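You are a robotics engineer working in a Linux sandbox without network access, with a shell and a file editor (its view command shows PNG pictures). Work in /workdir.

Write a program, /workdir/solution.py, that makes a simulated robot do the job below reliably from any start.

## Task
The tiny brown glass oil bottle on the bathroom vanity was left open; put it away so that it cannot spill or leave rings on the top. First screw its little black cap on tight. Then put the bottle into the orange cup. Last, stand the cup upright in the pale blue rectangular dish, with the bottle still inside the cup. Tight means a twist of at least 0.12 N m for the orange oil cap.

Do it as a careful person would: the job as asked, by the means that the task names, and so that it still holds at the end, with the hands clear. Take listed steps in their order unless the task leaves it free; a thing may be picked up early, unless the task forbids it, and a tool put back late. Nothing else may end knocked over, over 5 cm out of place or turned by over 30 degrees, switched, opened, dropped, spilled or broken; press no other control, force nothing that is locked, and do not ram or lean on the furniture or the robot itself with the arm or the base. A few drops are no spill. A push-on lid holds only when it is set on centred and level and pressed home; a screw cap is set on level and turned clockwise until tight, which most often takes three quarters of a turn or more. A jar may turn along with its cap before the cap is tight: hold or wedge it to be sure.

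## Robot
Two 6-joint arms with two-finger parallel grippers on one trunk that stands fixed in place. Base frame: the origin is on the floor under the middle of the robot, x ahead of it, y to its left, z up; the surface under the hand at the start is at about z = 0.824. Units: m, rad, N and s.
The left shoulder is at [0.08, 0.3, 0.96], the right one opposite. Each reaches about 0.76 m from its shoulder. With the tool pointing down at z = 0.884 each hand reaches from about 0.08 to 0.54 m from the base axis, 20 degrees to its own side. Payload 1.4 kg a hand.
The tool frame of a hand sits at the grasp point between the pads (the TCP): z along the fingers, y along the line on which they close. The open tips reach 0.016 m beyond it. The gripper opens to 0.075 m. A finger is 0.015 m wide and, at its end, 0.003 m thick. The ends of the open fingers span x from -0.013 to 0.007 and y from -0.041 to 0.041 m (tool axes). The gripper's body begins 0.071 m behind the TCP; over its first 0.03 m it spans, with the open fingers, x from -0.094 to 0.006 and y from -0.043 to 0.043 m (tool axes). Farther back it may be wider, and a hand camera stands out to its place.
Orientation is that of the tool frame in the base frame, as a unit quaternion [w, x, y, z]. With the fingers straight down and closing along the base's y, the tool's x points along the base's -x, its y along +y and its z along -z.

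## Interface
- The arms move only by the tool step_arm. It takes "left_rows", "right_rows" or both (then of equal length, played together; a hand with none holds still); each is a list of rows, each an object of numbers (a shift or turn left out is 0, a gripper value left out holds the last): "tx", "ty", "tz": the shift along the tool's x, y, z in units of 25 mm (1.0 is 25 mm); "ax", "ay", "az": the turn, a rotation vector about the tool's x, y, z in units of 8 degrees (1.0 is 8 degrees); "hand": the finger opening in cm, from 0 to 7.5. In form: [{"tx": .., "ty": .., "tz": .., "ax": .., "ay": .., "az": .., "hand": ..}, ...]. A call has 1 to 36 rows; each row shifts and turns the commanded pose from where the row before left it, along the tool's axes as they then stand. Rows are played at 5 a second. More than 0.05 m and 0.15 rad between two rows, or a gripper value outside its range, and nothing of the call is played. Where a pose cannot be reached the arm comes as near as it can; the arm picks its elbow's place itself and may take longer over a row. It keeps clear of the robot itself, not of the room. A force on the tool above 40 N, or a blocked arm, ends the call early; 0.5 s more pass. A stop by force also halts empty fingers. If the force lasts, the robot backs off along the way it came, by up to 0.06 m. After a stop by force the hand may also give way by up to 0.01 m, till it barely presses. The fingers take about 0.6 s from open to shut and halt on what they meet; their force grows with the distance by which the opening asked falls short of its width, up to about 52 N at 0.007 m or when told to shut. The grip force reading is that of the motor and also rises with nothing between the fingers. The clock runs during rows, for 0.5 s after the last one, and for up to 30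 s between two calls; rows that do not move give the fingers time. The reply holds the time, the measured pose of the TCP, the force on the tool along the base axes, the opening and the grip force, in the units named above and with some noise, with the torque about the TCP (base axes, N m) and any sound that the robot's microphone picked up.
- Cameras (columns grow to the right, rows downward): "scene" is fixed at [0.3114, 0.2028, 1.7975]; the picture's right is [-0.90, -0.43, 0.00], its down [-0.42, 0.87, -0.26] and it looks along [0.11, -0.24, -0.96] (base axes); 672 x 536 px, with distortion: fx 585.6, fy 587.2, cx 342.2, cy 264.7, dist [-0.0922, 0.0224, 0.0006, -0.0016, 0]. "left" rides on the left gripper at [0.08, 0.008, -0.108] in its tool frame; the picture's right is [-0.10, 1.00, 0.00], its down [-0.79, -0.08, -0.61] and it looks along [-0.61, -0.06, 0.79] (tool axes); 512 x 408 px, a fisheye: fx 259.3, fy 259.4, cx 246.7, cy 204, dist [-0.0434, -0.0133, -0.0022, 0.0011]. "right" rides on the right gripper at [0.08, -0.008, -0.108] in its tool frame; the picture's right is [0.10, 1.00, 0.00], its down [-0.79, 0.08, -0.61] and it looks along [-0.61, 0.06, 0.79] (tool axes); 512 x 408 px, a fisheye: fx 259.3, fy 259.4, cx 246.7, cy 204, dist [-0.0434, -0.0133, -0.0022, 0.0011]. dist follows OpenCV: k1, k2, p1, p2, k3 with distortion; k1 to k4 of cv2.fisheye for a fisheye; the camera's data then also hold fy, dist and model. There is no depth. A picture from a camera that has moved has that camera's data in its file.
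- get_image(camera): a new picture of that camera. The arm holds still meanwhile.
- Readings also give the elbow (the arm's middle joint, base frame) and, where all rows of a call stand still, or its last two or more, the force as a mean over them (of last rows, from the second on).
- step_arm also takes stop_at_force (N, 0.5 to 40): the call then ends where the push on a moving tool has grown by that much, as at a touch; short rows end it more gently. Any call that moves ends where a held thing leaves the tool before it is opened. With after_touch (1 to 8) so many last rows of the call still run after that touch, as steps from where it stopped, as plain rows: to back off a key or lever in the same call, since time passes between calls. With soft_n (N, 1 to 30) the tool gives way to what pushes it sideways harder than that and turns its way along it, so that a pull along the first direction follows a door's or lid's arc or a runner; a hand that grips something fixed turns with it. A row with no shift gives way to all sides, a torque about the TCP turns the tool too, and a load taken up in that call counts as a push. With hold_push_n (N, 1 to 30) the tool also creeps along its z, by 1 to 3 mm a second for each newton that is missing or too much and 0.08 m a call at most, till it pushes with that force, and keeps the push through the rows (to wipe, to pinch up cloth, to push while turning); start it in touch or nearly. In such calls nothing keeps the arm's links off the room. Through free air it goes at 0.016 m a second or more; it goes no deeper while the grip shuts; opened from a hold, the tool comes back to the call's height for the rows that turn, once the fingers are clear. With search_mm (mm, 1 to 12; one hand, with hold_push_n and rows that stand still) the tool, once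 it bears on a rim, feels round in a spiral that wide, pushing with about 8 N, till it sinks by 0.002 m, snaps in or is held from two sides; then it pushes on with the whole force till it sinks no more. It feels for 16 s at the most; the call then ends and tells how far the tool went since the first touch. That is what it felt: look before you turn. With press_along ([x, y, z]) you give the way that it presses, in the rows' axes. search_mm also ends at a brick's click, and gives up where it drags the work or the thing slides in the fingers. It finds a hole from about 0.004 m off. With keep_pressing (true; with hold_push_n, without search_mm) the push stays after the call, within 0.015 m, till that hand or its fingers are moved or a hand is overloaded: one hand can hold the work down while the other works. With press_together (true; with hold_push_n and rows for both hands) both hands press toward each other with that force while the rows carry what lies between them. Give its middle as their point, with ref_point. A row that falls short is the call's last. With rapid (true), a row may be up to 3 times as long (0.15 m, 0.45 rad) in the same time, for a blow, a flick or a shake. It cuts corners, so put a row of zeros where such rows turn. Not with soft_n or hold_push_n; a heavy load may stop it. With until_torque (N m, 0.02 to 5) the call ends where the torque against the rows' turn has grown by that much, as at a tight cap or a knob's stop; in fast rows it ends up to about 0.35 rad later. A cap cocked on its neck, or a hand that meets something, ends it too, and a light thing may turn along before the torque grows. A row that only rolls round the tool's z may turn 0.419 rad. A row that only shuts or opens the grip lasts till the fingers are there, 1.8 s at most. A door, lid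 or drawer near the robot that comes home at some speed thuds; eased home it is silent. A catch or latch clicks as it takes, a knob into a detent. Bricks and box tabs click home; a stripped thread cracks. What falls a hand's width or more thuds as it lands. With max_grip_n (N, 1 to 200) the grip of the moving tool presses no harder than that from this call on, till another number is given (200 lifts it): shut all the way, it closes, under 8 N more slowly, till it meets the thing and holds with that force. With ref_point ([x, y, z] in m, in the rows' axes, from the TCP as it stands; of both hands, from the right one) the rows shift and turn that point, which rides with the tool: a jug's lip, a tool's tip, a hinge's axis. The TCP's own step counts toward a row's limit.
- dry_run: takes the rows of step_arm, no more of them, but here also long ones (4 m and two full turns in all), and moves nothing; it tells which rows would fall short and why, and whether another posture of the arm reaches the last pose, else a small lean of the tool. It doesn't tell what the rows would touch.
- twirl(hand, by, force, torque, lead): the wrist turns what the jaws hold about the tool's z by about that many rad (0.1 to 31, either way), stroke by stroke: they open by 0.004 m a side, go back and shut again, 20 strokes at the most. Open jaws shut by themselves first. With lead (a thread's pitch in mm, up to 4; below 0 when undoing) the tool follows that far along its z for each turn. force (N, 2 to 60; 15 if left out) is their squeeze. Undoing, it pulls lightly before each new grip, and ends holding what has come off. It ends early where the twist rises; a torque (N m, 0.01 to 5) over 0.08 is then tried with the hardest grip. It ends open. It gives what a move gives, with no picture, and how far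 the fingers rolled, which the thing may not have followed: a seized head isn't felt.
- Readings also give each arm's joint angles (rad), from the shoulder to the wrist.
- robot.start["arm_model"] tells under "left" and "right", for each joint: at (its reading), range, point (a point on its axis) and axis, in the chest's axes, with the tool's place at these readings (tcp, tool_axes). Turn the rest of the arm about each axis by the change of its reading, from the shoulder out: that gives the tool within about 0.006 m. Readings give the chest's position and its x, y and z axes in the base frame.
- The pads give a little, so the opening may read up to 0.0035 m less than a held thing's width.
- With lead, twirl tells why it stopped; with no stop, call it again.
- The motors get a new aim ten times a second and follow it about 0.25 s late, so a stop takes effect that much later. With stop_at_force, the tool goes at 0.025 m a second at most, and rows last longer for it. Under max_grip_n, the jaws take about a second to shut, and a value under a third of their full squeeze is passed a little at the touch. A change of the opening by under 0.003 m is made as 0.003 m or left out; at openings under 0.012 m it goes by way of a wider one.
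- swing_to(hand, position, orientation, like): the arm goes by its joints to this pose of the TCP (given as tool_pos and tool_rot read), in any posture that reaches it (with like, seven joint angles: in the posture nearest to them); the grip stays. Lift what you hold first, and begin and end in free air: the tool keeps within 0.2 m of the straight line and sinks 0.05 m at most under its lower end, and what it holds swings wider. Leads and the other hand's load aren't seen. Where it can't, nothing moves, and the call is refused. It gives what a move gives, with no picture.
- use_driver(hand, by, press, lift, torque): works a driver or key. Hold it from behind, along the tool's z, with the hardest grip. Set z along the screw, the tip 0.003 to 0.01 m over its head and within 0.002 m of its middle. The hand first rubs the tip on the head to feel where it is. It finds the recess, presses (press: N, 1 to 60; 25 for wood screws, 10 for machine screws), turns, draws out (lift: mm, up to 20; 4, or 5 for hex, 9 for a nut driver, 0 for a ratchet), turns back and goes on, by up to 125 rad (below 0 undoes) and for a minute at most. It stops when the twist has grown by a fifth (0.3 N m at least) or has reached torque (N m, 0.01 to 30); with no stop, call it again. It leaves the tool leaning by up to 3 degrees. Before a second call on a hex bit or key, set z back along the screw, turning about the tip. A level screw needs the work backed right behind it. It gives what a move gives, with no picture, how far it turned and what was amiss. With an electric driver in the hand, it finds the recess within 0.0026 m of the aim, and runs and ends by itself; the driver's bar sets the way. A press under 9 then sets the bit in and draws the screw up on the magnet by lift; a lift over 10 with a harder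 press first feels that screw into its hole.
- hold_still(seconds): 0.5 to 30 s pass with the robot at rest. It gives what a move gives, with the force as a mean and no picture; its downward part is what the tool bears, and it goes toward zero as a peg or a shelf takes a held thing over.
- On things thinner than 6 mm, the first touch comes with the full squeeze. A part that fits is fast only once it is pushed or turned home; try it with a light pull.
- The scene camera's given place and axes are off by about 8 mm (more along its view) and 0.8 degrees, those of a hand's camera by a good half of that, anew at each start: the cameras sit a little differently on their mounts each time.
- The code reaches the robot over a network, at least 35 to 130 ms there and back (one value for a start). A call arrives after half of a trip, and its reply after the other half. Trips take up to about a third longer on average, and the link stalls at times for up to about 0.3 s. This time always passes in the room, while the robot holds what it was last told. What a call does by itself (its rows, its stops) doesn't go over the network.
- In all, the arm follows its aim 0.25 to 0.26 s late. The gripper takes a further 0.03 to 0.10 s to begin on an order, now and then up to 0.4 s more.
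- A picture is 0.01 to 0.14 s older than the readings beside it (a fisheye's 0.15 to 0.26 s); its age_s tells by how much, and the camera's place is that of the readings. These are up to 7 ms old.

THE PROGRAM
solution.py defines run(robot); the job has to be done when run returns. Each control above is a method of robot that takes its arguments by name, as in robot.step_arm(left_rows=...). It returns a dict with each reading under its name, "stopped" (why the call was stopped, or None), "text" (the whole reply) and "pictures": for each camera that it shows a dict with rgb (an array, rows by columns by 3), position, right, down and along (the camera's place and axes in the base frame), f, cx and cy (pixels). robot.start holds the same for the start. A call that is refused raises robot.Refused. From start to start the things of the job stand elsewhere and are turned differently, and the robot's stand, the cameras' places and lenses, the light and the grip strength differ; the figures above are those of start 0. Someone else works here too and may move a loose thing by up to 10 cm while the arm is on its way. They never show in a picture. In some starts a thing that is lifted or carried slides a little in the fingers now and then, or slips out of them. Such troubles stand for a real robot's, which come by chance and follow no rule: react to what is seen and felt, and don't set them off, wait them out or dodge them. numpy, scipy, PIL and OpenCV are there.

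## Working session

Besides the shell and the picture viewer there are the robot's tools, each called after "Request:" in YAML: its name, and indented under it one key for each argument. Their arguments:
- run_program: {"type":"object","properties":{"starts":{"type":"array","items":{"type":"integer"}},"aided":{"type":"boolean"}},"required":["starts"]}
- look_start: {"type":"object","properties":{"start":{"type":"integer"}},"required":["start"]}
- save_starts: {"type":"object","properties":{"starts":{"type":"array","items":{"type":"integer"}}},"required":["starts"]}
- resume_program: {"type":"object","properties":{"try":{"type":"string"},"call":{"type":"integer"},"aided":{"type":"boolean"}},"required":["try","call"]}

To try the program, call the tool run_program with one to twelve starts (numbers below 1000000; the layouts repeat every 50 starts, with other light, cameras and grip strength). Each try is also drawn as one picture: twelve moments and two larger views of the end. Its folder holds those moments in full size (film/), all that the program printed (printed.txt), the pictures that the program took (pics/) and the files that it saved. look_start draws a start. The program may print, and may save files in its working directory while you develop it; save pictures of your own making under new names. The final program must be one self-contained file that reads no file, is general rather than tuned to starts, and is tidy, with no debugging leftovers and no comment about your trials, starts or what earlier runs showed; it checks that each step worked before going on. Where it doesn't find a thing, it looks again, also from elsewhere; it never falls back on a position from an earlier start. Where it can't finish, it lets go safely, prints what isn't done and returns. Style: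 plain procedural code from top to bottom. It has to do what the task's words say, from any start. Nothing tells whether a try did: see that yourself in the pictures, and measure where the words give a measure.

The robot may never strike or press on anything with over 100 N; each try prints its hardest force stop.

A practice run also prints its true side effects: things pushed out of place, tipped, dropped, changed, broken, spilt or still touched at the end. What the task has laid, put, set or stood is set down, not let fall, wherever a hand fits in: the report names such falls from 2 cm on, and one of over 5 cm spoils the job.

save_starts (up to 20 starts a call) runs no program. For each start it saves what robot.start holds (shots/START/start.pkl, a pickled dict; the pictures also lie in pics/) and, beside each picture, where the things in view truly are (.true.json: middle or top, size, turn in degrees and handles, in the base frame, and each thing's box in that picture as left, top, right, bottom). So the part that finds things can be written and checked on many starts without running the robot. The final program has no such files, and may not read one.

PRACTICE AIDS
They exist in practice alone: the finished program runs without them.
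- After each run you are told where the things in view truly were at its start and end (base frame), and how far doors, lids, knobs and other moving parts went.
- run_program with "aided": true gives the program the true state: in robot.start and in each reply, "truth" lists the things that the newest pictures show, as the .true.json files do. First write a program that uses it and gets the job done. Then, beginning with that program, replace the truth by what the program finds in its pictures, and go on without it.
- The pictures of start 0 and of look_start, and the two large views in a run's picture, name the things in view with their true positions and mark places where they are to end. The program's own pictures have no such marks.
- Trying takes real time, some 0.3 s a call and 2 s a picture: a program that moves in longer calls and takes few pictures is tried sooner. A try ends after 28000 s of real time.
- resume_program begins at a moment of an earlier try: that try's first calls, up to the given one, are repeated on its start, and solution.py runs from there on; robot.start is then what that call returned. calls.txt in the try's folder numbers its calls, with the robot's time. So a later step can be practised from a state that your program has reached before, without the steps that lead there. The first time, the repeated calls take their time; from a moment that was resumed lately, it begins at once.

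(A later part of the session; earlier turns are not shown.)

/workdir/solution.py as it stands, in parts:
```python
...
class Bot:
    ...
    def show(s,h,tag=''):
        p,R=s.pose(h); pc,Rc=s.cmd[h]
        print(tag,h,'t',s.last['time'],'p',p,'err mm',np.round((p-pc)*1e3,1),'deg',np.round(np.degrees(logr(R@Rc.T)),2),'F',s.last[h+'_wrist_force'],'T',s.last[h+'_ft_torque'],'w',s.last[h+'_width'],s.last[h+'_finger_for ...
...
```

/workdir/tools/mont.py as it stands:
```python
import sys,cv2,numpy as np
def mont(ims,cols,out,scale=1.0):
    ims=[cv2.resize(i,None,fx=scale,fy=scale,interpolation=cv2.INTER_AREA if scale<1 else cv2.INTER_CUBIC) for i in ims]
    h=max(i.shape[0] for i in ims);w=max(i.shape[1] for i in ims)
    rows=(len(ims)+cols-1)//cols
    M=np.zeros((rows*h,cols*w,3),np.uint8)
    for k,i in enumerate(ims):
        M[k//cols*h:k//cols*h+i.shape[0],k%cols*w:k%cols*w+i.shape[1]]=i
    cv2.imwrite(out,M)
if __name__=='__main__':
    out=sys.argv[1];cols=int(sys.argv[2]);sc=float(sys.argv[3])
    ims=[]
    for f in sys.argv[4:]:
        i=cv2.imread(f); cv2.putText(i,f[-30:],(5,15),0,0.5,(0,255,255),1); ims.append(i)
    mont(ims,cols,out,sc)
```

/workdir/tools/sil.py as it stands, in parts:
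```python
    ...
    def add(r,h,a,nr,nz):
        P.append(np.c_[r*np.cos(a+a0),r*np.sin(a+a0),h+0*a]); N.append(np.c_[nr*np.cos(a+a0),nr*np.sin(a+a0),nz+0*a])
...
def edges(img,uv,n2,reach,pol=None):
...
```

View /workdir/view/a.png

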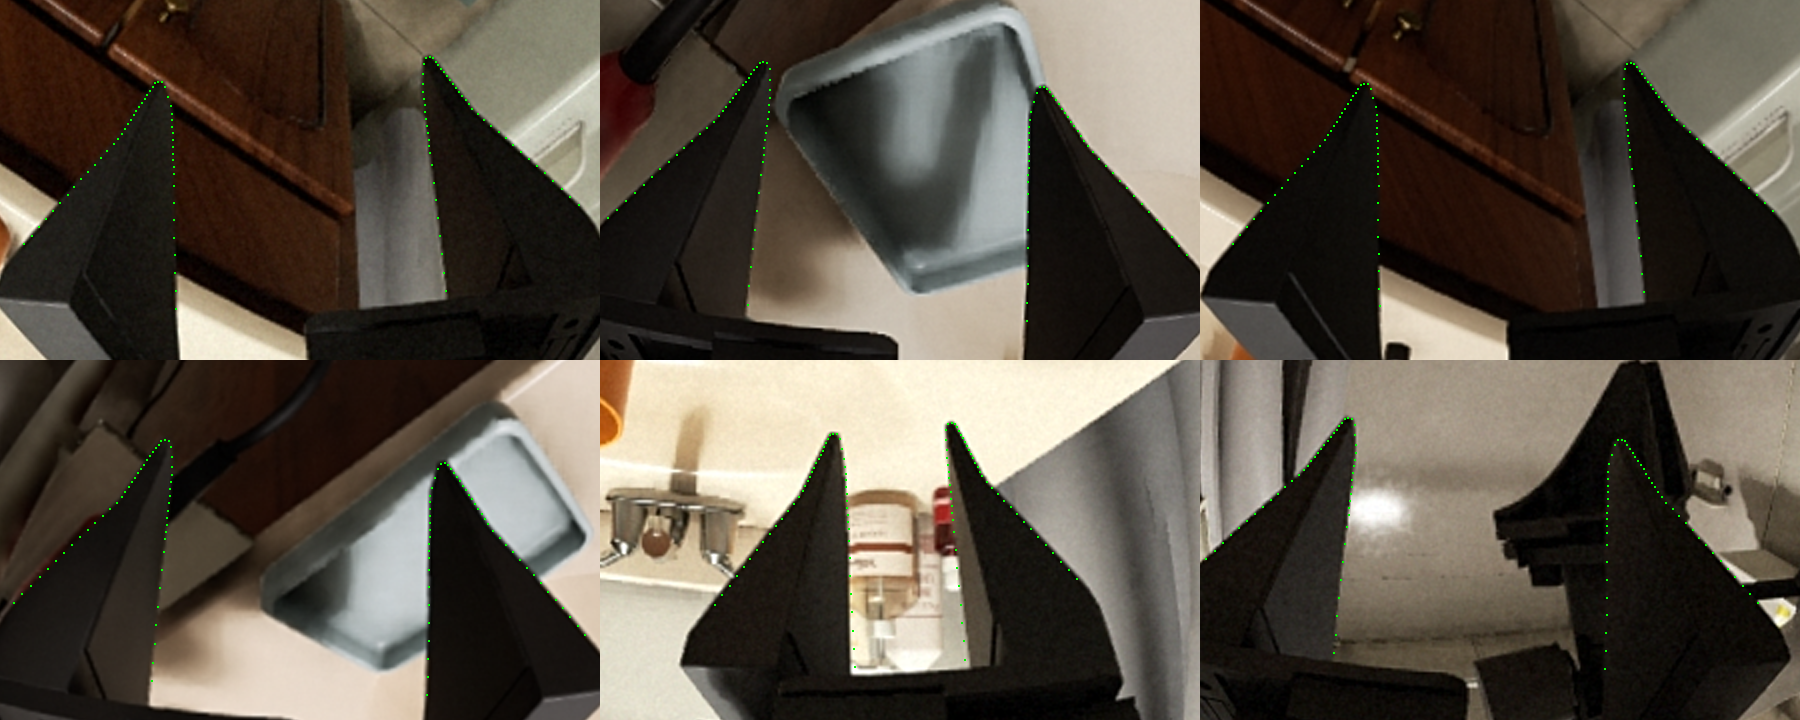

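```bash
cd /workdir
mkdir -p src && cat > src/a_base.py <<'E'
"""Cap the oil bottle, put it into the orange cup and stand the cup in the blue dish."""
import cv2
import numpy as np
from scipy.ndimage import map_coordinates
from scipy.spatial.transform import Rotation

MM = 0.001
DEG = np.pi / 180
UP = np.array([0.0, 0.0, 1.0])
HANDS = ("left", "right")
JOINTS = [0, 1, 3, 4, 5, 6]
TOP = 0.829

S = {}


# ---------------------------------------------------------------- geometry
# A pose is a pair (position, rotation matrix).

def unit(v):
    return v / (np.linalg.norm(v, axis=-1, keepdims=True) + 1e-12)


def turn(v):
    """Rotation matrix of a rotation vector."""
    return cv2.Rodrigues(np.asarray(v, float))[0]


def turn_of(R):
    """Rotation vector of a rotation matrix."""
    return Rotation.from_matrix(R).as_rotvec()


def compose(a, b):
    return a[0] + a[1] @ b[0], a[1] @ b[1]


def inverse(a):
    return -a[1].T @ a[0], a[1].T


def apply(pose, points):
    return points @ pose[1].T + pose[0]


def shifted(pose, by):
    return pose[0] + np.asarray(by, float), pose[1]


def turned_about(pose, point, vector):
    R = turn(vector)
    return point + R @ (pose[0] - point), R @ pose[1]


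def difference(a, b):
    """Shift and turn, in base axes, that lead from pose b to pose a."""
    return np.r_[a[0] - b[0], turn_of(a[1] @ b[1].T)]


def between(a, b, t):
    d = difference(b, a) * t
    return a[0] + d[:3], turn(d[3:]) @ a[1]


def heading(angle):
    return np.array([np.cos(angle), np.sin(angle), 0.0])


def bearing(v):
    return np.arctan2(v[1], v[0])


def flat_distance(a, b):
    return float(np.linalg.norm((a - b)[:2]))


def leaning(azimuth, tilt):
    """Tool axes with the fingers tilted from straight down toward azimuth, closing level."""
    return turn(UP * azimuth) @ turn([0, -tilt, 0]) @ np.diag([-1.0, 1.0, -1.0])


# ---------------------------------------------------------------- shapes
# A shape is a list of convex parts, each given by its corners.

def lathe(profile):
    a = np.linspace(0, 2 * np.pi, 48, endpoint=False)
    return np.vstack([np.c_[r * np.cos(a), r * np.sin(a), np.full(48, h)] for r, h in profile]) * MM


def tray(levels):
    a = np.linspace(0, np.pi / 2, 6)
    return np.vstack([np.c_[sx * (x - r + r * np.cos(a)), sy * (y - r + r * np.sin(a)), np.full(6, h)]
                      for x, y, r, h in levels for sx in (-1, 1) for sy in (-1, 1)]) * MM


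def slab(levels):
    return np.array([[x, y, z] for xs, ys, z in levels for x in xs for y in ys], float) * MM


SHAPES = {
    "cap": [lathe([(9.1, 0), (9.1, 15.0), (8.3, 15.8)])],
    "bottle": [lathe([(11.8, 0), (13.6, 2), (13.6, 40), (12.4, 42.7), (7, 49.2)]),
               lathe([(6.9, 49), (6.9, 52)]), lathe([(6, 51), (6, 60)])],
    "cup": [lathe([(26.9, 0), (27.8, 1.5), (33.4, 85.1)])],
    "dish": [tray([(61, 41, 10, 0), (65, 45, 12, 19.5)])],
}

# What a hand's camera sees of a finger's edge: tool x, distance from the pad, tool z.
FINGER_EDGE = np.array([[-39.75, 0, -35.81], [-17.52, 0, -1.12], [-4.15, 0, 14.11], [6.08, 0, 13.99],
                        [6.15, 2.55, 14.84], [7.32, 6.75, -13.87], [8.74, 20.35, -50.32]]) * MM


def hand_shape(opening):
    """The fingers, the gripper's body, its motor and the camera on its stalk, in tool axes."""
    levels = [((-6, 6.5), 2.6, 15), ((-26, 7.3), 6.8, -14), ((-43, 8.4), 16.5, -40), ((-94, 8.7), 26, -68)]
    parts = [slab([(xs, (side * opening / MM / 2, side * (opening / MM / 2 + thick)), z)
                   for xs, thick, z in levels[i:i + 2]]) for side in (-1, 1) for i in range(3)]
    boxes = [((-94, 8), (-45, 45), -58, -101), ((-76, -12), (-32, 32), -101, -190),
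             ((-12, 70), (-14, 14), -112, -128), ((68, 108), (-26, 26), -103, -142)]
    return parts + [slab([(xs, ys, near), (xs, ys, far)]) for xs, ys, near, far in boxes]


# ---------------------------------------------------------------- arms

def read_pose(hand):
    w, x, y, z = S["now"][hand + "_tool_rot"]
    return np.array(S["now"][hand + "_tool_pos"]), Rotation.from_quat([x, y, z, w]).as_matrix()


def read_joints(hand):
    return np.array(S["now"][hand + "_joint angles"])[JOINTS]


def opening(hand):
    return S["now"][hand + "_width"]


def load_arm(start, hand):
    model = start["arm_model"][hand]
    chest = np.array(start["chest position"]), np.array(start["chest axes"]).T
    axes = Rotation.from_matrix(np.array(model["tool_axes"]).T).as_matrix()
    return {"at": np.array(model["at"])[JOINTS], "range": np.array(model["range"])[JOINTS],
            "points": apply(chest, np.array(model["point"])[JOINTS]),
            "axes": unit(np.array(model["axis"])[JOINTS]) @ chest[1].T,
            "tool": compose(chest, (np.array(model["tcp"]), axes))}


def chain(hand, q):
    """The tool's pose at joint angles q, with a point on each joint's axis and that axis."""
    arm = S["arm"][hand]
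    frame, points, axes = (np.zeros(3), np.eye(3)), [], []
    for point, axis, angle in zip(arm["points"], arm["axes"], q - arm["at"]):
        points.append(apply(frame, point))
        axes.append(frame[1] @ axis)
        frame = turned_about(frame, points[-1], axes[-1] * angle)
    return compose(frame, arm["tool"]), np.array(points), np.array(axes)


def solve_joints(hand, pose, q=None, margin=0.05):
    """Joint angles that give this pose with room to the joints' ends and a bent elbow, or None."""
    arm = S["arm"][hand]
    low, high = arm["range"][:, 0] + margin, arm["range"][:, 1] - margin
    low[2] = max(low[2], 0.35 + 2 * margin)
    q = arm["at"] if q is None else q
    for _ in range(25):
        tool, points, axes = chain(hand, q)
        error = difference(pose, tool) * [1, 1, 1, 0.2, 0.2, 0.2]
        if np.linalg.norm(error) < 2e-5:
            return q
        J = np.vstack([np.cross(axes, tool[0] - points).T, 0.2 * axes.T])
        step = J.T @ np.linalg.solve(J @ J.T + 1e-5 * np.eye(6), error)
        q, before = np.clip(q + step * min(1, 0.5 / np.abs(step).max()), low, high), q
        if np.abs(q - before).max() < 1e-5:
            break
    return None


def shoulder(hand):
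    return S["arm"][hand]["points"][0]


# ---------------------------------------------------------------- belief
# One Gaussian holds what is unknown: how the joints and cameras differ from their readings,
# and where the things are. A thing's pose is kept in the base frame or in the hand that holds it.

def add_unknown(name, spread, mean=0.0):
    n, k = len(S["x"]), len(spread)
    S["slot"][name] = slice(n, n + k)
    S["x"] = np.r_[S["x"], np.zeros(k) + mean]
    S["P"] = np.pad(S["P"], (0, k))
    S["P"][n:, n:] = np.diag(np.square(spread))


def reset_unknown(name, mean, spread):
    s = S["slot"][name]
    S["x"][s] = mean
    S["P"][s, :] = S["P"][:, s] = 0
    S["P"][s, s] = np.diag(np.square(spread))


def loosen(name, spread):
    s = S["slot"][name]
    S["P"][s, s] += np.diag(np.square(spread))


def value(name, x=None):
    return (S["x"] if x is None else x)[S["slot"][name]]


PLAY = np.array([0.13, 0.08, 0.1, 0.12, 0.14, 0.14]) * DEG
BACKLASH = np.array([0.18, 0.0, 0.04, 0.08, 0.1, 0.05]) * DEG


def posture(hand, q, side):
    """What the errors of an arm depend on: its joints' axes, their load and the side of their play."""
    tool, points, axes = chain(hand, q)
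    weights = [(points[2], 2, 15.0), (points[3], 3, 10.0), ((points[5] + tool[0]) / 2, 6, 10.0)]
    load = sum(weight * (np.cross(at - points, -UP) * axes).sum(1) * (np.arange(6) < last)
               for at, last, weight in weights)
    return {"q": q, "points": points, "axes": axes, "load": load, "side": side}


def joint_errors(hand, stance, x=None):
    sag = np.r_[0, value(("sag", hand), x), 0, 0] * (stance["load"] - [0, 6, 3.5, 0.4, 0, 0])
    return value(("zero", hand), x) + value(("play", hand), x) + sag - BACKLASH * stance["side"]


def note_posture(hand):
    """Follows the joints: each one that has moved has a new place within its play."""
    q, old = read_joints(hand), S["stance"][hand]
    moved = q - old["q"]
    keep = np.exp(-np.maximum(np.abs(moved) - 0.001, 0) / 0.03)
    s = S["slot"]["play", hand]
    S["x"][s] *= keep
    S["P"][s, :] *= keep[:, None]
    S["P"][:, s] *= keep
    loosen(("play", hand), PLAY * np.sqrt(1 - keep ** 2))
    S["stance"][hand] = posture(hand, q, np.clip(old["side"] + moved / 0.004, -1, 1))


def tool_pose(hand, x=None, read=None):
    """Where the tool truly is."""
    stance = S["stance"][hand]
    pose = read or S["read"][hand]
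    for point, axis, error in list(zip(stance["points"], stance["axes"], joint_errors(hand, stance, x)))[::-1]:
        pose = turned_about(pose, point, axis * error)
    return pose


def as_read(hand, pose, side=None):
    """The reading that the tool will have when it truly is at this pose."""
    q = solve_joints(hand, pose, S["stance"][hand]["q"], -0.1)
    stance = S["stance"][hand] if q is None else posture(hand, q, S["stance"][hand]["side"] if side is None else side)
    for point, axis, error in list(zip(stance["points"], stance["axes"], joint_errors(hand, stance)))[::-1]:
        pose = turned_about(pose, point, -axis * error)
    return pose


def local_pose(name, x=None):
    v = value(name, x)
    return v[:3].copy(), turn(v[3:]) @ S["axes"][name]


def thing_pose(name, x=None):
    holder = S["holder"][name]
    return compose(tool_pose(holder, x), local_pose(name, x)) if holder else local_pose(name, x)


def place_of(name):
    return thing_pose(name)[0]


def slopes(pose_at):
    """How a pose shifts and turns with each unknown."""
    x, (p, R) = S["x"], pose_at(S["x"])
    J = np.zeros((6, len(x)))
    for i, step in enumerate(np.eye(len(x)) * 1e-6):
        p2, R2 = pose_at(x + step)
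        M = R2 @ R.T
        J[:, i] = np.r_[p2 - p, M[2, 1], M[0, 2], M[1, 0]] / 1e-6
    return J


def hand_over(name, holder):
    """From now on the thing rides with this hand (None: it stays where it is)."""
    def local(x):
        pose = thing_pose(name, x)
        return compose(inverse(tool_pose(holder, x)), pose) if holder else pose
    s, (p, R) = S["slot"][name], local(S["x"])
    F = np.eye(len(S["x"]))
    F[s] = slopes(local)
    S["P"] = F @ S["P"] @ F.T
    S["x"][s], S["axes"][name], S["holder"][name] = np.r_[p, 0, 0, 0], R, holder
    loosen(name, [1e-4] * 6)


def stand_at(name, place, spread, yaw=0.0, height=TOP):
    """Believes the thing to stand upright at about this place."""
    S["holder"][name], S["axes"][name] = None, turn(UP * yaw)
    reset_unknown(name, [place[0], place[1], height, 0, 0, 0],
                  [spread, spread, 0.2 * MM if height == TOP else 2 * MM, 0.1 * DEG, 0.1 * DEG, 6 * DEG])
    S["known"].add(name)


def learn(J, error, spread):
    """Takes in a linear measurement of the unknowns."""
    gain = S["P"] @ J.T @ np.linalg.inv(J @ S["P"] @ J.T + np.diag(np.square(spread)))
    S["x"] = S["x"] + gain @ error
    S["P"] = S["P"] - gain @ J @ S["P"]
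    S["P"] = (S["P"] + S["P"].T) / 2


def begin(robot):
    start = robot.start
    S.clear()
    S.update(robot=robot, now=start, x=np.zeros(0), P=np.zeros((0, 0)), slot={}, axes={}, holder={},
             known=set(), arm={}, stance={}, read={}, aim={}, mount={}, white={}, sounds=[])
    for hand in HANDS:
        S["arm"][hand] = load_arm(start, hand)
        S["stance"][hand] = posture(hand, read_joints(hand), np.zeros(6))
        S["read"][hand] = S["aim"][hand] = read_pose(hand)
        S["mount"][hand] = compose(inverse(read_pose(hand)), stated_pose(start["pictures"][hand]))
        add_unknown(("zero", hand), np.array([0.6, 0.8, 1.2, 1.5, 1.8, 2.0]) * DEG)
        add_unknown(("sag", hand), np.array([0.08, 0.15, 0.3]) * DEG, np.array([0.02, 0.2, 0.2]) * DEG)
        add_unknown(("play", hand), PLAY)
        add_unknown(("camera", hand), [4 * MM, 4 * MM, 8 * MM] + [0.35 * DEG] * 3)
    add_unknown(("camera", "scene"), [7 * MM, 7 * MM, 14 * MM] + [0.7 * DEG] * 3)
    for name in SHAPES:
        add_unknown(name, [1.0] * 6)
        S["holder"][name], S["axes"][name] = None, np.eye(3)


E
cat > src/b_see.py <<'E'
# ---------------------------------------------------------------- cameras

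def stated_pose(picture):
    axes = np.array([picture["right"], picture["down"], picture["along"]]).T
    return np.array(picture["position"]), Rotation.from_matrix(axes).as_matrix()


def camera_pose(view, x=None):
    name = view["camera"]
    v = value(("camera", name), x)
    pose = compose(tool_pose(name, x), S["mount"][name]) if name in HANDS else stated_pose(view)
    return compose(pose, (v[:3], turn(v[3:])))


def project(view, camera, points):
    """Pixels of points given in the frame in which the camera has this pose."""
    v, k = (points - camera[0]) @ camera[1], view["dist"]
    if view["model"] == "fisheye":
        r = np.hypot(v[..., 0], v[..., 1]) + 1e-12
        angle = np.minimum(np.arctan2(r, v[..., 2]), 1.7)
        a2 = angle * angle
        scale = angle * (1 + a2 * (k[0] + a2 * (k[1] + a2 * (k[2] + a2 * k[3])))) / r
        u, w = v[..., 0] * scale, v[..., 1] * scale
    else:
        depth = np.maximum(v[..., 2], 0.02)
        a, b = v[..., 0] / depth, v[..., 1] / depth
        r2 = np.minimum(a * a + b * b, 1.5)
        scale = 1 + r2 * (k[0] + r2 * (k[1] + r2 * k[4]))
        u = a * scale + 2 * k[2] * a * b + k[3] * (r2 + 2 * a * a)
        w = b * scale + k[2] * (r2 + 2 * b * b) + 2 * k[3] * a * b
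    return np.stack([view["f"] * u + view["cx"], view["fy"] * w + view["cy"]], -1)


def take_view(camera):
    """A new picture, with its colours set against those of the vanity's top."""
    view = dict(S["robot"].get_image(camera=camera)["pictures"][camera], camera=camera)
    if camera in HANDS:
        S["read"][camera] = compose(stated_pose(view), inverse(S["mount"][camera]))
    view["raw"] = np.asarray(view["rgb"], np.float32)
    view["lit"] = cv2.erode((cv2.blur(view["raw"].max(2), (5, 5)) > 4).astype(np.uint8), np.ones((7, 7), np.uint8),
                            borderType=cv2.BORDER_CONSTANT, borderValue=0) > 0
    if camera not in S["white"]:
        S["white"][camera] = top_colour(view)
    view["colour"] = cv2.GaussianBlur(view["raw"], (0, 0), 0.6) / S["white"][camera]
    return view


def top_colour(view):
    """The tint of the bright, warm pixels, which are mostly the vanity's top."""
    pixels = cv2.blur(view["raw"], (5, 5))[::3, ::3].reshape(-1, 3)
    pixels = pixels[(pixels.max(1) < 250) & (pixels[:, 0] > 1.04 * pixels[:, 2])]
    level = pixels.mean(1)
    colour = np.median(pixels[level > np.percentile(level, 80)], axis=0)
    return colour / colour.mean()


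def sample(image, pixels):
    at = [pixels[..., 1], pixels[..., 0]]
    if image.ndim == 2:
        return map_coordinates(image, at, order=0)
    return np.stack([map_coordinates(image[..., c], at, order=1, mode="nearest") for c in range(3)], -1)


def ramp(v, low, high):
    return np.clip((v - low) / (high - low), 0, 1)


def likeness(name, colour):
    """How much a colour looks like that of this thing, from 0 to 1."""
    logs = np.log(colour + 10)
    red, yellow, level = logs[..., 0] - logs[..., 1], logs[..., 1] - logs[..., 2], colour.max(-1)
    if name == "cup":
        return ramp(red, 0.15, 0.3) * ramp(yellow, 0.2, 0.4) * ramp(level, 35, 65)
    if name == "dish":
        return ramp(-red, 0.03, 0.08) * ramp(-red - yellow, 0.08, 0.16) * ramp(level, 30, 60)
    if name == "bottle":
        return ramp(-level, -130, -90) * ramp(red, -0.1, 0.05)
    return ramp(-level, -120, -80) * ramp(-red, -0.35, -0.15)


def contrast(name, inside, outside):
    """How much these colours on either side of an edge look like the outline of this thing."""
    if name in ("cup", "dish"):
        return likeness(name, inside) * (1 - likeness(name, outside))
    darker = np.log(outside.max(-1) + 10) - np.log(inside.max(-1) + 10)
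    return likeness(name, inside) * ramp(darker, 0.15, 0.6)


# ---------------------------------------------------------------- outlines

def part_outline(corners, eye, step):
    """Points round the outline of a convex part seen from eye, and the way it runs at each."""
    forward = unit(corners.mean(0) - eye)
    across = unit(np.cross(forward, np.eye(3)[np.argmin(np.abs(forward))]))
    v = (corners - eye) @ np.array([across, np.cross(forward, across), forward]).T
    flat = v[:, :2] / np.maximum(v[:, 2:], 0.05 * np.linalg.norm(v, axis=1, keepdims=True))
    order = cv2.convexHull((flat * 1000).astype(np.float32), clockwise=False, returnPoints=False)[:, 0]
    order = np.r_[order, order[0]]
    lengths = np.arccos(np.clip((unit(v[order[1:]]) * unit(v[order[:-1]])).sum(1), -1, 1)) + 1e-9
    run = np.r_[0, np.cumsum(lengths)]
    at = np.linspace(0, run[-1], int(np.clip(run[-1] / step, 16, 240)), endpoint=False)
    points = np.stack([np.interp(at, run, corners[order, i]) for i in range(3)], 1)
    return points, unit(np.roll(points, -1, 0) - np.roll(points, 1, 0))


def pixels_and_normals(view, camera, points, ways):
    pixels = project(view, camera, points)
    run = unit(project(view, camera, points + ways * 1e-4) - pixels)
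    return pixels, np.stack([run[..., 1], -run[..., 0]], -1)


def shape_outline(view, camera, parts, step=1.5):
    """The outline of a shape in its own frame, in which the camera has this pose."""
    outlines = [part_outline(part, camera[0], step / view["f"]) for part in parts]
    if len(parts) > 1:
        polygons = [project(view, camera, points).astype(np.float32) for points, _ in outlines]
        for i, (points, ways) in enumerate(outlines):
            free = [all(cv2.pointPolygonTest(other, (float(u), float(v)), True) < -0.5
                        for j, other in enumerate(polygons) if j != i) for u, v in polygons[i]]
            outlines[i] = points[free], ways[free]
    return np.vstack([o[0] for o in outlines]), np.vstack([o[1] for o in outlines])


def paint(view, camera, parts):
    mask = np.zeros(view["lit"].shape, np.uint8)
    for part in parts:
        if ((part - camera[0]) @ camera[1][:, 2]).max() > 0.01:
            pixels = project(view, camera, part_outline(part, camera[0], 0.02)[0])
            cv2.fillPoly(mask, [np.round(np.clip(pixels, -2000, 2000)).astype(np.int32)], 1)
    return mask


def grown(mask, by):
    return cv2.dilate(mask, cv2.getStructuringElement(cv2.MORPH_ELLIPSE, (2 * by + 1, 2 * by + 1))) > 0


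def hands_mask(view, x=None):
    """The pixels that the hands cover."""
    camera, mask = camera_pose(view, x), ~view["lit"]
    for hand in HANDS:
        own = hand == view["camera"]
        parts = hand_shape(opening(hand))[:8 if own else None]
        mask = mask | grown(paint(view, compose(inverse(tool_pose(hand, x)), camera), parts), 2 if own else 4)
    return mask


def clear_pixels(view, name, x=None, hands=None):
    """Where the outline of this thing, or of the fingers, can show."""
    camera = camera_pose(view, x)
    hidden = hands_mask(view, x) if hands is None else hands
    if name == "fingers":
        hidden = ~view["lit"]
    for other in S["known"] - {name, "dish"}:
        pose = thing_pose(other, x)
        both_dark = other != "cup" and name in ("cap", "bottle", "fingers")
        nearer = name in S["known"] and (flat_distance(pose[0], camera[0])
                                         < flat_distance(thing_pose(name, x)[0], camera[0]))
        if both_dark or nearer or (name == "cap" and name not in S["known"]):
            hidden = hidden | grown(paint(view, compose(inverse(pose), camera), SHAPES[other]), 2)
    return (~hidden).astype(np.uint8)


def finger_outline(hand):
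    points, ways = [], []
    for side in (-1, 1):
        edge = (FINGER_EDGE + [0, opening(hand) / 2, 0]) * [1, side, 1]
        for a, b, n in zip(edge, edge[1:], (8, 10, 3, 2, 14, 14)):
            points += [a + (b - a) * (i + 0.5) / n for i in range(n)]
            ways += [unit(b - a) * side] * n
    return np.array(points), np.array(ways)


def seen_from(view, name, x=None):
    """The camera's pose in the frame of a thing, or in that of its own tool for the fingers."""
    frame = tool_pose(view["camera"], x) if name == "fingers" else thing_pose(name, x)
    return compose(inverse(frame), camera_pose(view, x))


def outline_of(view, name, camera):
    return finger_outline(view["camera"]) if name == "fingers" else shape_outline(view, camera, SHAPES[name])


def pixel_slopes(view, camera, points):
    """How the pixels of these points move as the camera shifts and turns."""
    pixels = project(view, camera, points)
    return np.stack([(project(view, (camera[0] + e[:3], turn(e[3:]) @ camera[1]), points) - pixels) / 1e-6
                     for e in np.eye(6) * 1e-6], -1)


def outline_score(view, name, pixels, normals, clear):
    """The share of the visible outline that the picture bears out, and the share that is visible."""
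    gap = 2.5 if name in ("cup", "dish") else 1.6
    visible = sample(clear, pixels).astype(float)
    fits = contrast(name, sample(view["colour"], pixels - gap * normals), sample(view["colour"], pixels + gap * normals))
    return (fits * visible).sum(-1) / np.maximum(visible.sum(-1), 0.3 * pixels.shape[-2]), visible.mean(-1)


def find_edges(view, name, pixels, normals, reach):
    """How far along each normal the thing's edge lies, and how sure that is."""
    steps = np.arange(-reach - 2, reach + 2.01, 0.5)
    along = pixels[:, None] + normals[:, None] * steps[:, None]
    raw, colour = sample(view["raw"], along), sample(view["colour"], along)
    slope = np.linalg.norm(raw[:, 2:] - raw[:, :-2], axis=2)
    fits = contrast(name, colour[:, :-8], colour[:, 8:])
    best = np.argmax(slope[:, 3:-3] * fits * np.exp(-0.5 * (steps[4:-4] / reach) ** 2), axis=1)
    rows = np.arange(len(best))
    near = best[:, None] + np.arange(7)
    peak = slope[rows, best + 3]
    weights = np.maximum(slope[rows[:, None], near] - 0.3 * peak[:, None], 0) + 1e-9
    return (weights * steps[near + 1]).sum(1) / weights.sum(1), fits[rows, best] * ramp(peak, 4, 25)


def rough_match(view, name, J, x, P, clear):
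    """Slides the outline over the picture, as far as it is in doubt, and pulls x to the best fit."""
    camera = seen_from(view, name, x)
    points, ways = outline_of(view, name, camera)
    keep = slice(None, None, max(1, len(points) // 60))
    pixels, normals = pixels_and_normals(view, camera, points[keep], ways[keep])
    if not sample(clear, pixels).any():
        return x, P
    moves = pixel_slopes(view, camera, points[keep]) @ J
    middle = pixels - pixels.mean(0)
    H = np.vstack([moves.mean(0), np.einsum("ij,ijk->k", middle, moves) / (middle ** 2).sum()])
    spread = np.sqrt(np.diag(H @ P @ H.T))
    size = np.sqrt((middle ** 2).sum(1).mean())
    spans = np.minimum(3.5 * spread * [1, 1, size] + [3, 3, 0], [60, 60, 0.25 * size])
    grids = [np.arange(-(span // 1.5), span // 1.5 + 1) * 1.5 for span in spans]
    tries = np.stack(np.meshgrid(*grids), -1).reshape(-1, 3) / [1, 1, size]
    scores = np.concatenate([outline_score(view, name, pixels + part[:, None, :2] + middle * part[:, None, 2:],
                                           normals, clear)[0] for part in np.array_split(tries, len(tries) // 3000 + 1)])
    scores -= 0.006 * ((tries / (spread + [1, 1, 1 / size])) ** 2).sum(1)
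    if scores.max() < 0.25:
        return x, P
    gain = P @ H.T @ np.linalg.inv(H @ P @ H.T + np.diag([1.0, 1.0, 2 / size ** 2]))
    return x + gain @ tries[np.argmax(scores)], P - gain @ H @ P


def fit_outlines(view, names, J):
    """The belief that best explains the edges of these things, and how well each of them fits."""
    x, P, n = S["x"], S["P"], len(S["x"])
    for name in names:
        x, P = rough_match(view, name, J[name], x, P, clear_pixels(view, name, x))
    slack = np.tile([0.25, 0.2, 0.2], len(names))
    prior = np.diag(np.r_[np.zeros(n), slack ** -2.0])
    prior[:n, :n] = np.linalg.inv(S["P"])
    state, mean = np.r_[x, 0 * slack], np.r_[S["x"], 0 * slack]
    for reach in (4, 3, 2, 2):
        hands = hands_mask(view, state[:n])
        rows, offsets, weights, shares = [], [], [], []
        for i, name in enumerate(names):
            camera = seen_from(view, name, state[:n])
            points, ways = outline_of(view, name, camera)
            pixels, normals = pixels_and_normals(view, camera, points, ways)
            visible = sample(clear_pixels(view, name, state[:n], hands), pixels)
            offset, sure = find_edges(view, name, pixels, normals, reach)
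            A = np.zeros((len(points), len(state)))
            A[:, :n] = np.einsum("ij,ijk->ik", normals, pixel_slopes(view, camera, points)) @ J[name]
            A[:, n + 3 * i:n + 3 * i + 3] = np.c_[np.ones(len(points)), normals]
            rows.append(A)
            offsets.append(offset - A[:, n:] @ state[n:])
            weights.append(visible * sure ** 2 * min(0.5, 40 / len(points)) / (1.2 if name == "dish" else 0.35) ** 2)
            shares.append((visible, sure))
        A, offset, weight = np.vstack(rows), np.concatenate(offsets), np.concatenate(weights)
        step = np.zeros(len(state))
        for tolerance in (0.6, 0.4, 0.3, 0.3, 0.3):
            w = weight / (1 + ((offset - A @ step) / (tolerance * reach)) ** 2) ** 2
            information = prior + A.T @ (A * w[:, None])
            step = np.linalg.solve(information, A.T @ (w * offset) - prior @ (state - mean))
        state = state + step
    fits = {}
    for name, A, offset, (visible, sure) in zip(names, rows, offsets, shares):
        good = visible * (sure > 0.3) * (np.abs(offset - A @ step) < (1.8 if name == "dish" else 1.0))
        fits[name] = good.sum() / max(visible.sum(), 1), visible.mean()
    return state[:n], np.linalg.inv(information)[:n, :n], fits


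LEAST_FIT = {"fingers": 0.3, "cup": 0.55, "bottle": 0.35, "cap": 0.55, "dish": 0.35}


def study(view):
    """Corrects the belief by one picture. For each thing in view it tells whether it is where it was thought."""
    names = ["fingers"] if view["camera"] in HANDS else []
    for name in ("cup", "bottle", "cap", "dish"):
        if name in S["known"]:
            camera = seen_from(view, name)
            pixels = project(view, camera, outline_of(view, name, camera)[0])
            if sample(clear_pixels(view, name), pixels).mean() > 0.25:
                names.append(name)
    J = {name: slopes(lambda x: seen_from(view, name, x)) for name in names}
    found = {}
    while names:
        x, P, fits = fit_outlines(view, names, J)
        worst = min(names, key=lambda name: fits[name][0] / LEAST_FIT[name] * (fits[name][1] > 0.2))
        if fits[worst][0] >= LEAST_FIT[worst] and fits[worst][1] > 0.2:
            S["x"], S["P"] = x, (P + P.T) / 2
            break
        if fits[worst][1] > 0.2:
            found[worst] = False
        names.remove(worst)
    found.update({name: True for name in names})
    return found


def look(camera):
    return study(take_view(camera))


E
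cat > src/dev.py <<'E'


# ======== DEV ONLY
import pickle as _pk, time as _time, traceback as _tb
np.set_printoptions(precision=2,suppress=True,linewidth=220)
DEV={'log':[],'truth':{},'n':0,'save':True}
TN={'orange oil cap':'cap','orange oil bottle':'bottle','orange cup':'cup','soap dish':'dish'}
class _Rec:
    def __init__(s,r): s.r=r; s.start=r.start; s.Refused=r.Refused; DEV['log']=[('start',{},r.start)]; DEV['truth']={}; DEV['n']=0; s.note(r.start)
    def note(s,r):
        for t in r.get('truth',[]) or []:
            if t['name'] in TN: DEV['truth'][TN[t['name']]]=t
    def __getattr__(s,name):
        def f(**k):
            r=getattr(s.r,name)(**k); s.note(r)
            if 'truth' in r: r=dict(r,truth=[t for t in r['truth'] if t['name'] in TN])
            DEV['log'].append((name,k,r))
            if name!='dry_run':
                ex=[l for l in r.get('text','').split('\n') if not l.startswith(('time','left_','right_','chest','taken','left joints allow','right joints allow'))]
                if r.get('stopped') or ex: print('   !!',len(DEV['log'])-1,name,r.get('stopped'),ex)
            return r
        return f
def overlay(view,sc=2):
    im=cv2.resize(np.asarray(view['rgb'])[...,::-1].copy(),None,fx=sc,fy=sc,interpolation=cv2.INTER_CUBIC)
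    for name in (['fingers'] if view['camera'] in HANDS else [])+sorted(S['known']):
        cam=seen_from(view,name); px=project(view,cam,outline_of(view,name,cam)[0]); vis=sample(clear_pixels(view,name),px)
        for u,v in zip(px,vis):
            x,y=((u+.5)*sc-.5).round().astype(int)
            if 0<=x<im.shape[1] and 0<=y<im.shape[0]: im[y,x]=(0,255,0) if v else (255,0,255)
    return im
_fit=fit_outlines
def fit_outlines(view,names,J):
    o=_fit(view,names,J); view.setdefault('fits',{}).update(o[2]); return o
def terr(name):
    t=DEV['truth'].get(name)
    if not t or name not in S['known']: return ''
    p,R=thing_pose(name); c=p+R[:,2]*{'cap':.008,'bottle':.0295,'cup':.0425,'dish':.01}[name]
    return f"{name}{((c-t['centre'])*1e3).round(1)}t{np.degrees(np.arccos(R[2,2])):.0f}/{t['tilt']}"
_study=study
def study(view):
    t=_time.process_time(); o=_study(view); DEV['n']+=1
    print(f" pic{DEV['n']} {view['camera']}",' '.join(f"{k}:{v[0]:.2f}/{v[1]:.2f}"+('' if o.get(k) else '!') for k,v in view.get('fits',{}).items()),'|',' '.join(terr(n) for n in SHAPES),f'{_time.process_time()-t:.1f}s')
    if DEV['save']: cv2.imwrite(f"o{DEV['n']:03d}.jpg",overlay(view),[cv2.IMWRITE_JPEG_QUALITY,92])
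    return o
def tr(tag=''):
    T=DEV['truth']; print('  T',tag,S['now']['time'],' '.join(f"{n}{[round(v*1e3) for v in T[n]['centre']]}y{T[n]['yaw']:.0f}t{T[n]['tilt']}" for n in('cap','bottle','cup') if n in T))
def st(h,tag=''):
    n=S['now']; print('  ',tag,h,'p',tool_pose(h)[0]*1e3,'lag',difference(S['aim'][h],read_pose(h))*np.r_[[1e3]*3,[57.3]*3],'F',n[h+'_wrist_force'],'T',n[h+'_ft_torque'],'w',n[h+'_width'],n[h+'_finger_force'])
_run=run
def run(robot):
    try: _run(_Rec(robot))
    finally: _pk.dump(DEV['log'],open('log.pkl','wb'))
E
cat > /tmp/t.py <<'E'
src=''.join(open(f'/workdir/src/{n}.py').read() for n in['a_base','b_see'])+'\ndef run(r):pass\n'+open('/workdir/src/dev.py').read()
exec(src)
import pickle,os
os.makedirs('/tmp/o',exist_ok=True); os.chdir('/tmp/o')
L=pickle.load(open('/workdir/runs/004_start12/log.pkl','rb')); poses=pickle.load(open('/workdir/runs/004_start12/poses.pkl','rb'))
class R: start=L[0][2]
begin(R)
rng=np.random.default_rng(0)
for t in L[0][2]['truth']:
    if t['name'] in TN: DEV['truth'][TN[t['name']]]=t; stand_at(TN[t['name']],np.array(t['centre'])+rng.normal(size=3)*.008,.015,np.radians(t['yaw']))
k=0
for n,a,r in L[1:]:
    if n=='get_image':
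        R.get_image=lambda camera:r
        if a['camera']=='scene': look('scene'); continue
        if k%26<7 or k%26>23:
            v=take_view(a['camera']); e0=difference(camera_pose(v),poses[k])*np.r_[[1e3]*3,[57.3]*3]; study(v)
            print('      pre',e0,'post',difference(camera_pose(v),poses[k])*np.r_[[1e3]*3,[57.3]*3])
        k+=1
        if k==52: break
    else:
        S['now']=r
        for h in HANDS: S['read'][h]=read_pose(h); note_posture(h)
for h in HANDS: print(value(('zero',h))/DEG,value(('sag',h))/DEG,value(('camera',h))*np.r_[[1e3]*3,[57.3]*3])
E
python /tmp/t.py
```

```text
 pic1 scene cup:0.73/1.00 bottle:0.70/1.00 cap:1.00/1.00 dish:0.86/1.00 | cap[2.1 3.7 0. ]t0/0 bottle[-1.8 -5.3  0.5]t0/0 cup[ 1.  -1.3 -0.5]t0/0 dish[-0.9 -9.  -0. ]t0/0 1.0s
 pic2 left fingers:0.91/1.00 cup:0.89/0.76 bottle:1.00/1.00 cap:1.00/1.00 dish:0.65/1.00 | cap[-2.4  2.1  0. ]t0/0 bottle[-5.5 -3.4  0.5]t0/0 cup[-4.1 -0.1 -0.5]t0/0 dish[-6.4 -6.6  0. ]t0/0 2.3s
      pre [-10.48  10.98   7.88  -0.35  -0.26  -3.57] post [-5.56  1.82  4.28  0.08  0.25  0.07]
 pic3 left fingers:0.82/1.00 cup:0.64/1.00 bottle:0.75/1.00 dish:0.61/0.62 | cap[-2.1  2.4 -0. ]t0/0 bottle[-5.8 -1.3  0.5]t0/0 cup[-4.1  1.3 -0.5]t0/0 dish[-7.4 -4.6 -0. ]t0/0 0.3s
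      pre [-4.43  5.7   4.13 -0.18  0.08  0.49] post [-2.93  6.32  2.69 -0.12 -0.15  0.43]
 pic4 left fingers:0.95/1.00 cup:0.80/1.00 bottle:0.69/1.00 cap:1.00/1.00 dish:0.52/0.89 | cap[-3.2  2.3 -0. ]t0/0 bottle[-4.8 -1.9  0.5]t0/0 cup[-4.1  0.7 -0.5]t0/0 dish[-5.9 -4.2 -0. ]t0/0 0.3s
      pre [-3.53  2.39  3.63 -0.09  0.19  0.23] post [-5.41  0.9   2.53  0.08  0.22  0.03]
 pic5 left fingers:0.95/1.00 cup:0.90/0.91 bottle:0.87/1.00 cap:1.00/1.00 dish:0.38/0.45 | cap[-2.8  2.2 -0. ]t0/0 bottle[-4.2 -1.6  0.5]t0/0 cup[-3.8  0.7 -0.5]t0/0 dish[-5.3 -3.8 -0. ]t0/0 0.3s
      pre [-4.09  1.29  3.18  0.04 -0.23  0.08] post [-5.08  1.23  1.96  0.1   0.12 -0.04]
 pic6 left fingers:0.99/0.96 cup:0.88/0.85 bottle:0.92/1.00 cap:1.00/0.44 dish:0.64/0.92 | cap[-2.1  1.2 -0.1]t0/0 bottle[-3.5 -2.1  0.5]t0/0 cup[-3.1  0.  -0.5]t0/0 dish[-4.8 -4.3 -0. ]t0/0 0.3s
      pre [-4.15 -0.03  1.13  0.11  0.06 -0.08] post [-3.31  0.76  1.65  0.11  0.17 -0.06]
 pic7 left fingers:0.94/1.00 cup:0.75/1.00 bottle:0.66/1.00 cap:1.00/0.23 dish:0.66/0.98 | cap[-1.4  0.4 -0.1]t0/0 bottle[-2.7 -2.5  0.5]t0/0 cup[-2.3 -0.6 -0.5]t0/0 dish[-4.1 -4.8  0. ]t0/0 0.3s
      pre [-3.74  1.8   2.91 -0.15 -0.03  0.05] post [-3.59  0.62  1.95 -0.33  0.06  0.07]
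 pic8 left fingers:0.96/1.00 cup:0.87/1.00 bottle:0.85/1.00 dish:0.59/1.00 | cap[-1.4  0.6 -0.1]t0/0 bottle[-2.8 -2.   0.5]t0/0 cup[-2.4 -0.4 -0.5]t0/0 dish[-4.2 -4.3  0. ]t0/0 0.3s
      pre [-2.39 -0.1   2.08 -0.06  0.01 -0.02] post [-3.37  0.46  2.06  0.02  0.28 -0.12]
 pic9 left fingers:0.97/1.00 cup:0.92/0.79 bottle:0.37/0.94 cap:1.00/1.00 dish:0.62/0.90 | cap[-1.1  0.3 -0.1]t0/0 bottle[-2.4 -2.   0.5]t0/0 cup[-2.1 -0.6 -0.5]t0/0 dish[-3.8 -4.2 -0. ]t0/0 0.4s
      pre [-3.88  1.94  3.56 -0.02  0.23 -0.13] post [-4.21  0.5   3.46 -0.23  0.13 -0.14]
 pic10 left fingers:0.95/1.00 cup:0.96/1.00 bottle:0.79/1.00 dish:0.57/0.79 | cap[-1.1  0.5 -0.1]t0/0 bottle[-2.7 -1.7  0.5]t0/0 cup[-2.2 -0.4 -0.5]t0/0 dish[-4.2 -3.9 -0. ]t0/0 0.3s
      pre [-3.01  0.51  0.48 -0.22 -0.07 -0.14] post [-2.88  1.29  0.18 -0.11 -0.17  0.04]
 pic11 right fingers:1.00/1.00 cup:0.91/1.00 bottle:0.68/1.00 dish:0.82/0.68 | cap[-1.2  0.1 -0.1]t0/0 bottle[-3.  -1.9  0.6]t0/0 cup[-2.5 -0.6 -0.5]t0/0 dish[-4.6 -4.3 -0. ]t0/0 1.8s
      pre [ 1.11 -2.05 -6.36  1.8   0.13  0.24] post [-2.55 -5.52 -0.04  0.29 -0.12  0.45]
 pic12 right fingers:0.96/0.90 cup:0.94/1.00 bottle:0.27/0.73! cap:1.00/1.00 dish:0.59/1.00 | cap[-2.1 -2.3 -0. ]t0/0 bottle[-4.5 -2.9  0.6]t0/0 cup[-3.6 -2.4 -0.6]t0/0 dish[-6.8 -5.4 -0. ]t0/0 0.5s
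      pre [-2.83 -6.11  1.06  0.09 -0.17  0.64] post [-4.52 -6.9   2.56 -0.05  0.04 -0.1 ]
 pic13 right fingers:0.95/1.00 cup:0.96/1.00 bottle:0.72/1.00 dish:0.36/1.00 | cap[-1.9 -1.9  0. ]t0/0 bottle[-4.1 -2.7  0.6]t0/0 cup[-3.3 -2.1 -0.6]t0/0 dish[-6.4 -5.  -0. ]t0/0 0.3s
      pre [-4.41 -6.19  4.   -0.01  0.2  -0.13] post [-4.96 -4.75  2.86 -0.1   0.13  0.14]
 pic14 right fingers:0.98/1.00 cup:0.93/1.00 bottle:0.40/0.96 cap:0.83/0.25 dish:0.61/0.47 | cap[-1.8 -1.2  0. ]t0/0 bottle[-3.8 -2.1  0.7]t0/0 cup[-3.  -1.5 -0.6]t0/0 dish[-6.  -4.2 -0. ]t0/0 0.3s
      pre [-4.07 -5.23  1.86 -0.08 -0.05  0.03] post [-4.63 -3.67  1.33 -0.06 -0.15  0.2 ]
 pic15 right fingers:0.98/1.00 cup:0.97/1.00 bottle:0.44/1.00 cap:1.00/1.00 dish:0.45/0.62 | cap[-2.  -1.4  0. ]t0/0 bottle[-3.9 -2.2  0.7]t0/0 cup[-3.1 -1.7 -0.7]t0/0 dish[-6.2 -4.3 -0. ]t0/0 0.3s
      pre [-3.94 -3.41  1.42 -0.02 -0.17  0.18] post [-4.26 -3.54  1.44 -0.06 -0.05  0.05]
 pic16 right fingers:0.98/1.00 cup:0.94/1.00 bottle:0.42/1.00 cap:1.00/1.00 dish:0.16/0.31! | cap[-2.6 -2.8  0.1]t0/0 bottle[-4.6 -2.9  0.7]t0/0 cup[-3.6 -2.8 -0.8]t0/0 dish[-7.3 -4.9 -0. ]t0/0 0.5s
      pre [-2.13 -5.83  0.92  0.46 -0.05  0.48] post [-3.3  -5.86 -0.    0.32  0.1   0.01]
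 pic17 right fingers:0.96/1.00 cup:0.93/0.65 bottle:0.47/0.97 cap:1.00/0.52 dish:0.90/0.40 | cap[-2.7 -2.9  0.1]t0/0 bottle[-4.8 -2.8  0.7]t0/0 cup[-3.8 -2.8 -0.8]t0/0 dish[-7.5 -4.9 -0. ]t0/0 0.3s
      pre [-5.38 -3.84  1.49  0.01 -0.06 -0.22] post [-5.43 -3.97  1.26 -0.09 -0.07 -0.12]
 pic18 right fingers:0.91/1.00 cup:0.96/1.00 bottle:0.82/1.00 dish:0.77/0.48 | cap[-2.8 -2.8  0.1]t0/0 bottle[-4.8 -2.8  0.8]t0/0 cup[-3.8 -2.7 -0.8]t0/0 dish[-7.5 -4.8 -0.1]t0/0 0.3s
      pre [-6.16 -3.65  0.97  0.06 -0.14 -0.19] post [-5.96 -3.65  0.57 -0.04 -0.07 -0.16]
 pic19 right fingers:0.94/1.00 cup:0.95/1.00 bottle:0.73/1.00 cap:0.92/0.57 dish:0.45/0.97 | cap[-2.8 -2.5  0.1]t0/0 bottle[-4.3 -2.8  0.8]t0/0 cup[-3.5 -2.7 -0.8]t0/0 dish[-6.9 -4.8 -0.1]t0/0 0.3s
      pre [-3.85 -3.07  2.02 -0.1   0.05 -0.27] post [-4.2  -3.31  2.15 -0.08  0.22 -0.1 ]
[ 0.13  0.02 -0.75  1.19  0.31  2.83] [0.   0.18 0.16] [-1.59 -0.25 16.96  0.3   0.47  0.11]
[ 0.53 -0.15 -0.2   1.18  2.18  0.35] [ 0.03  0.12 -0.12] [ 3.21  1.92 -1.47 -0.07  0.28  0.05]
```

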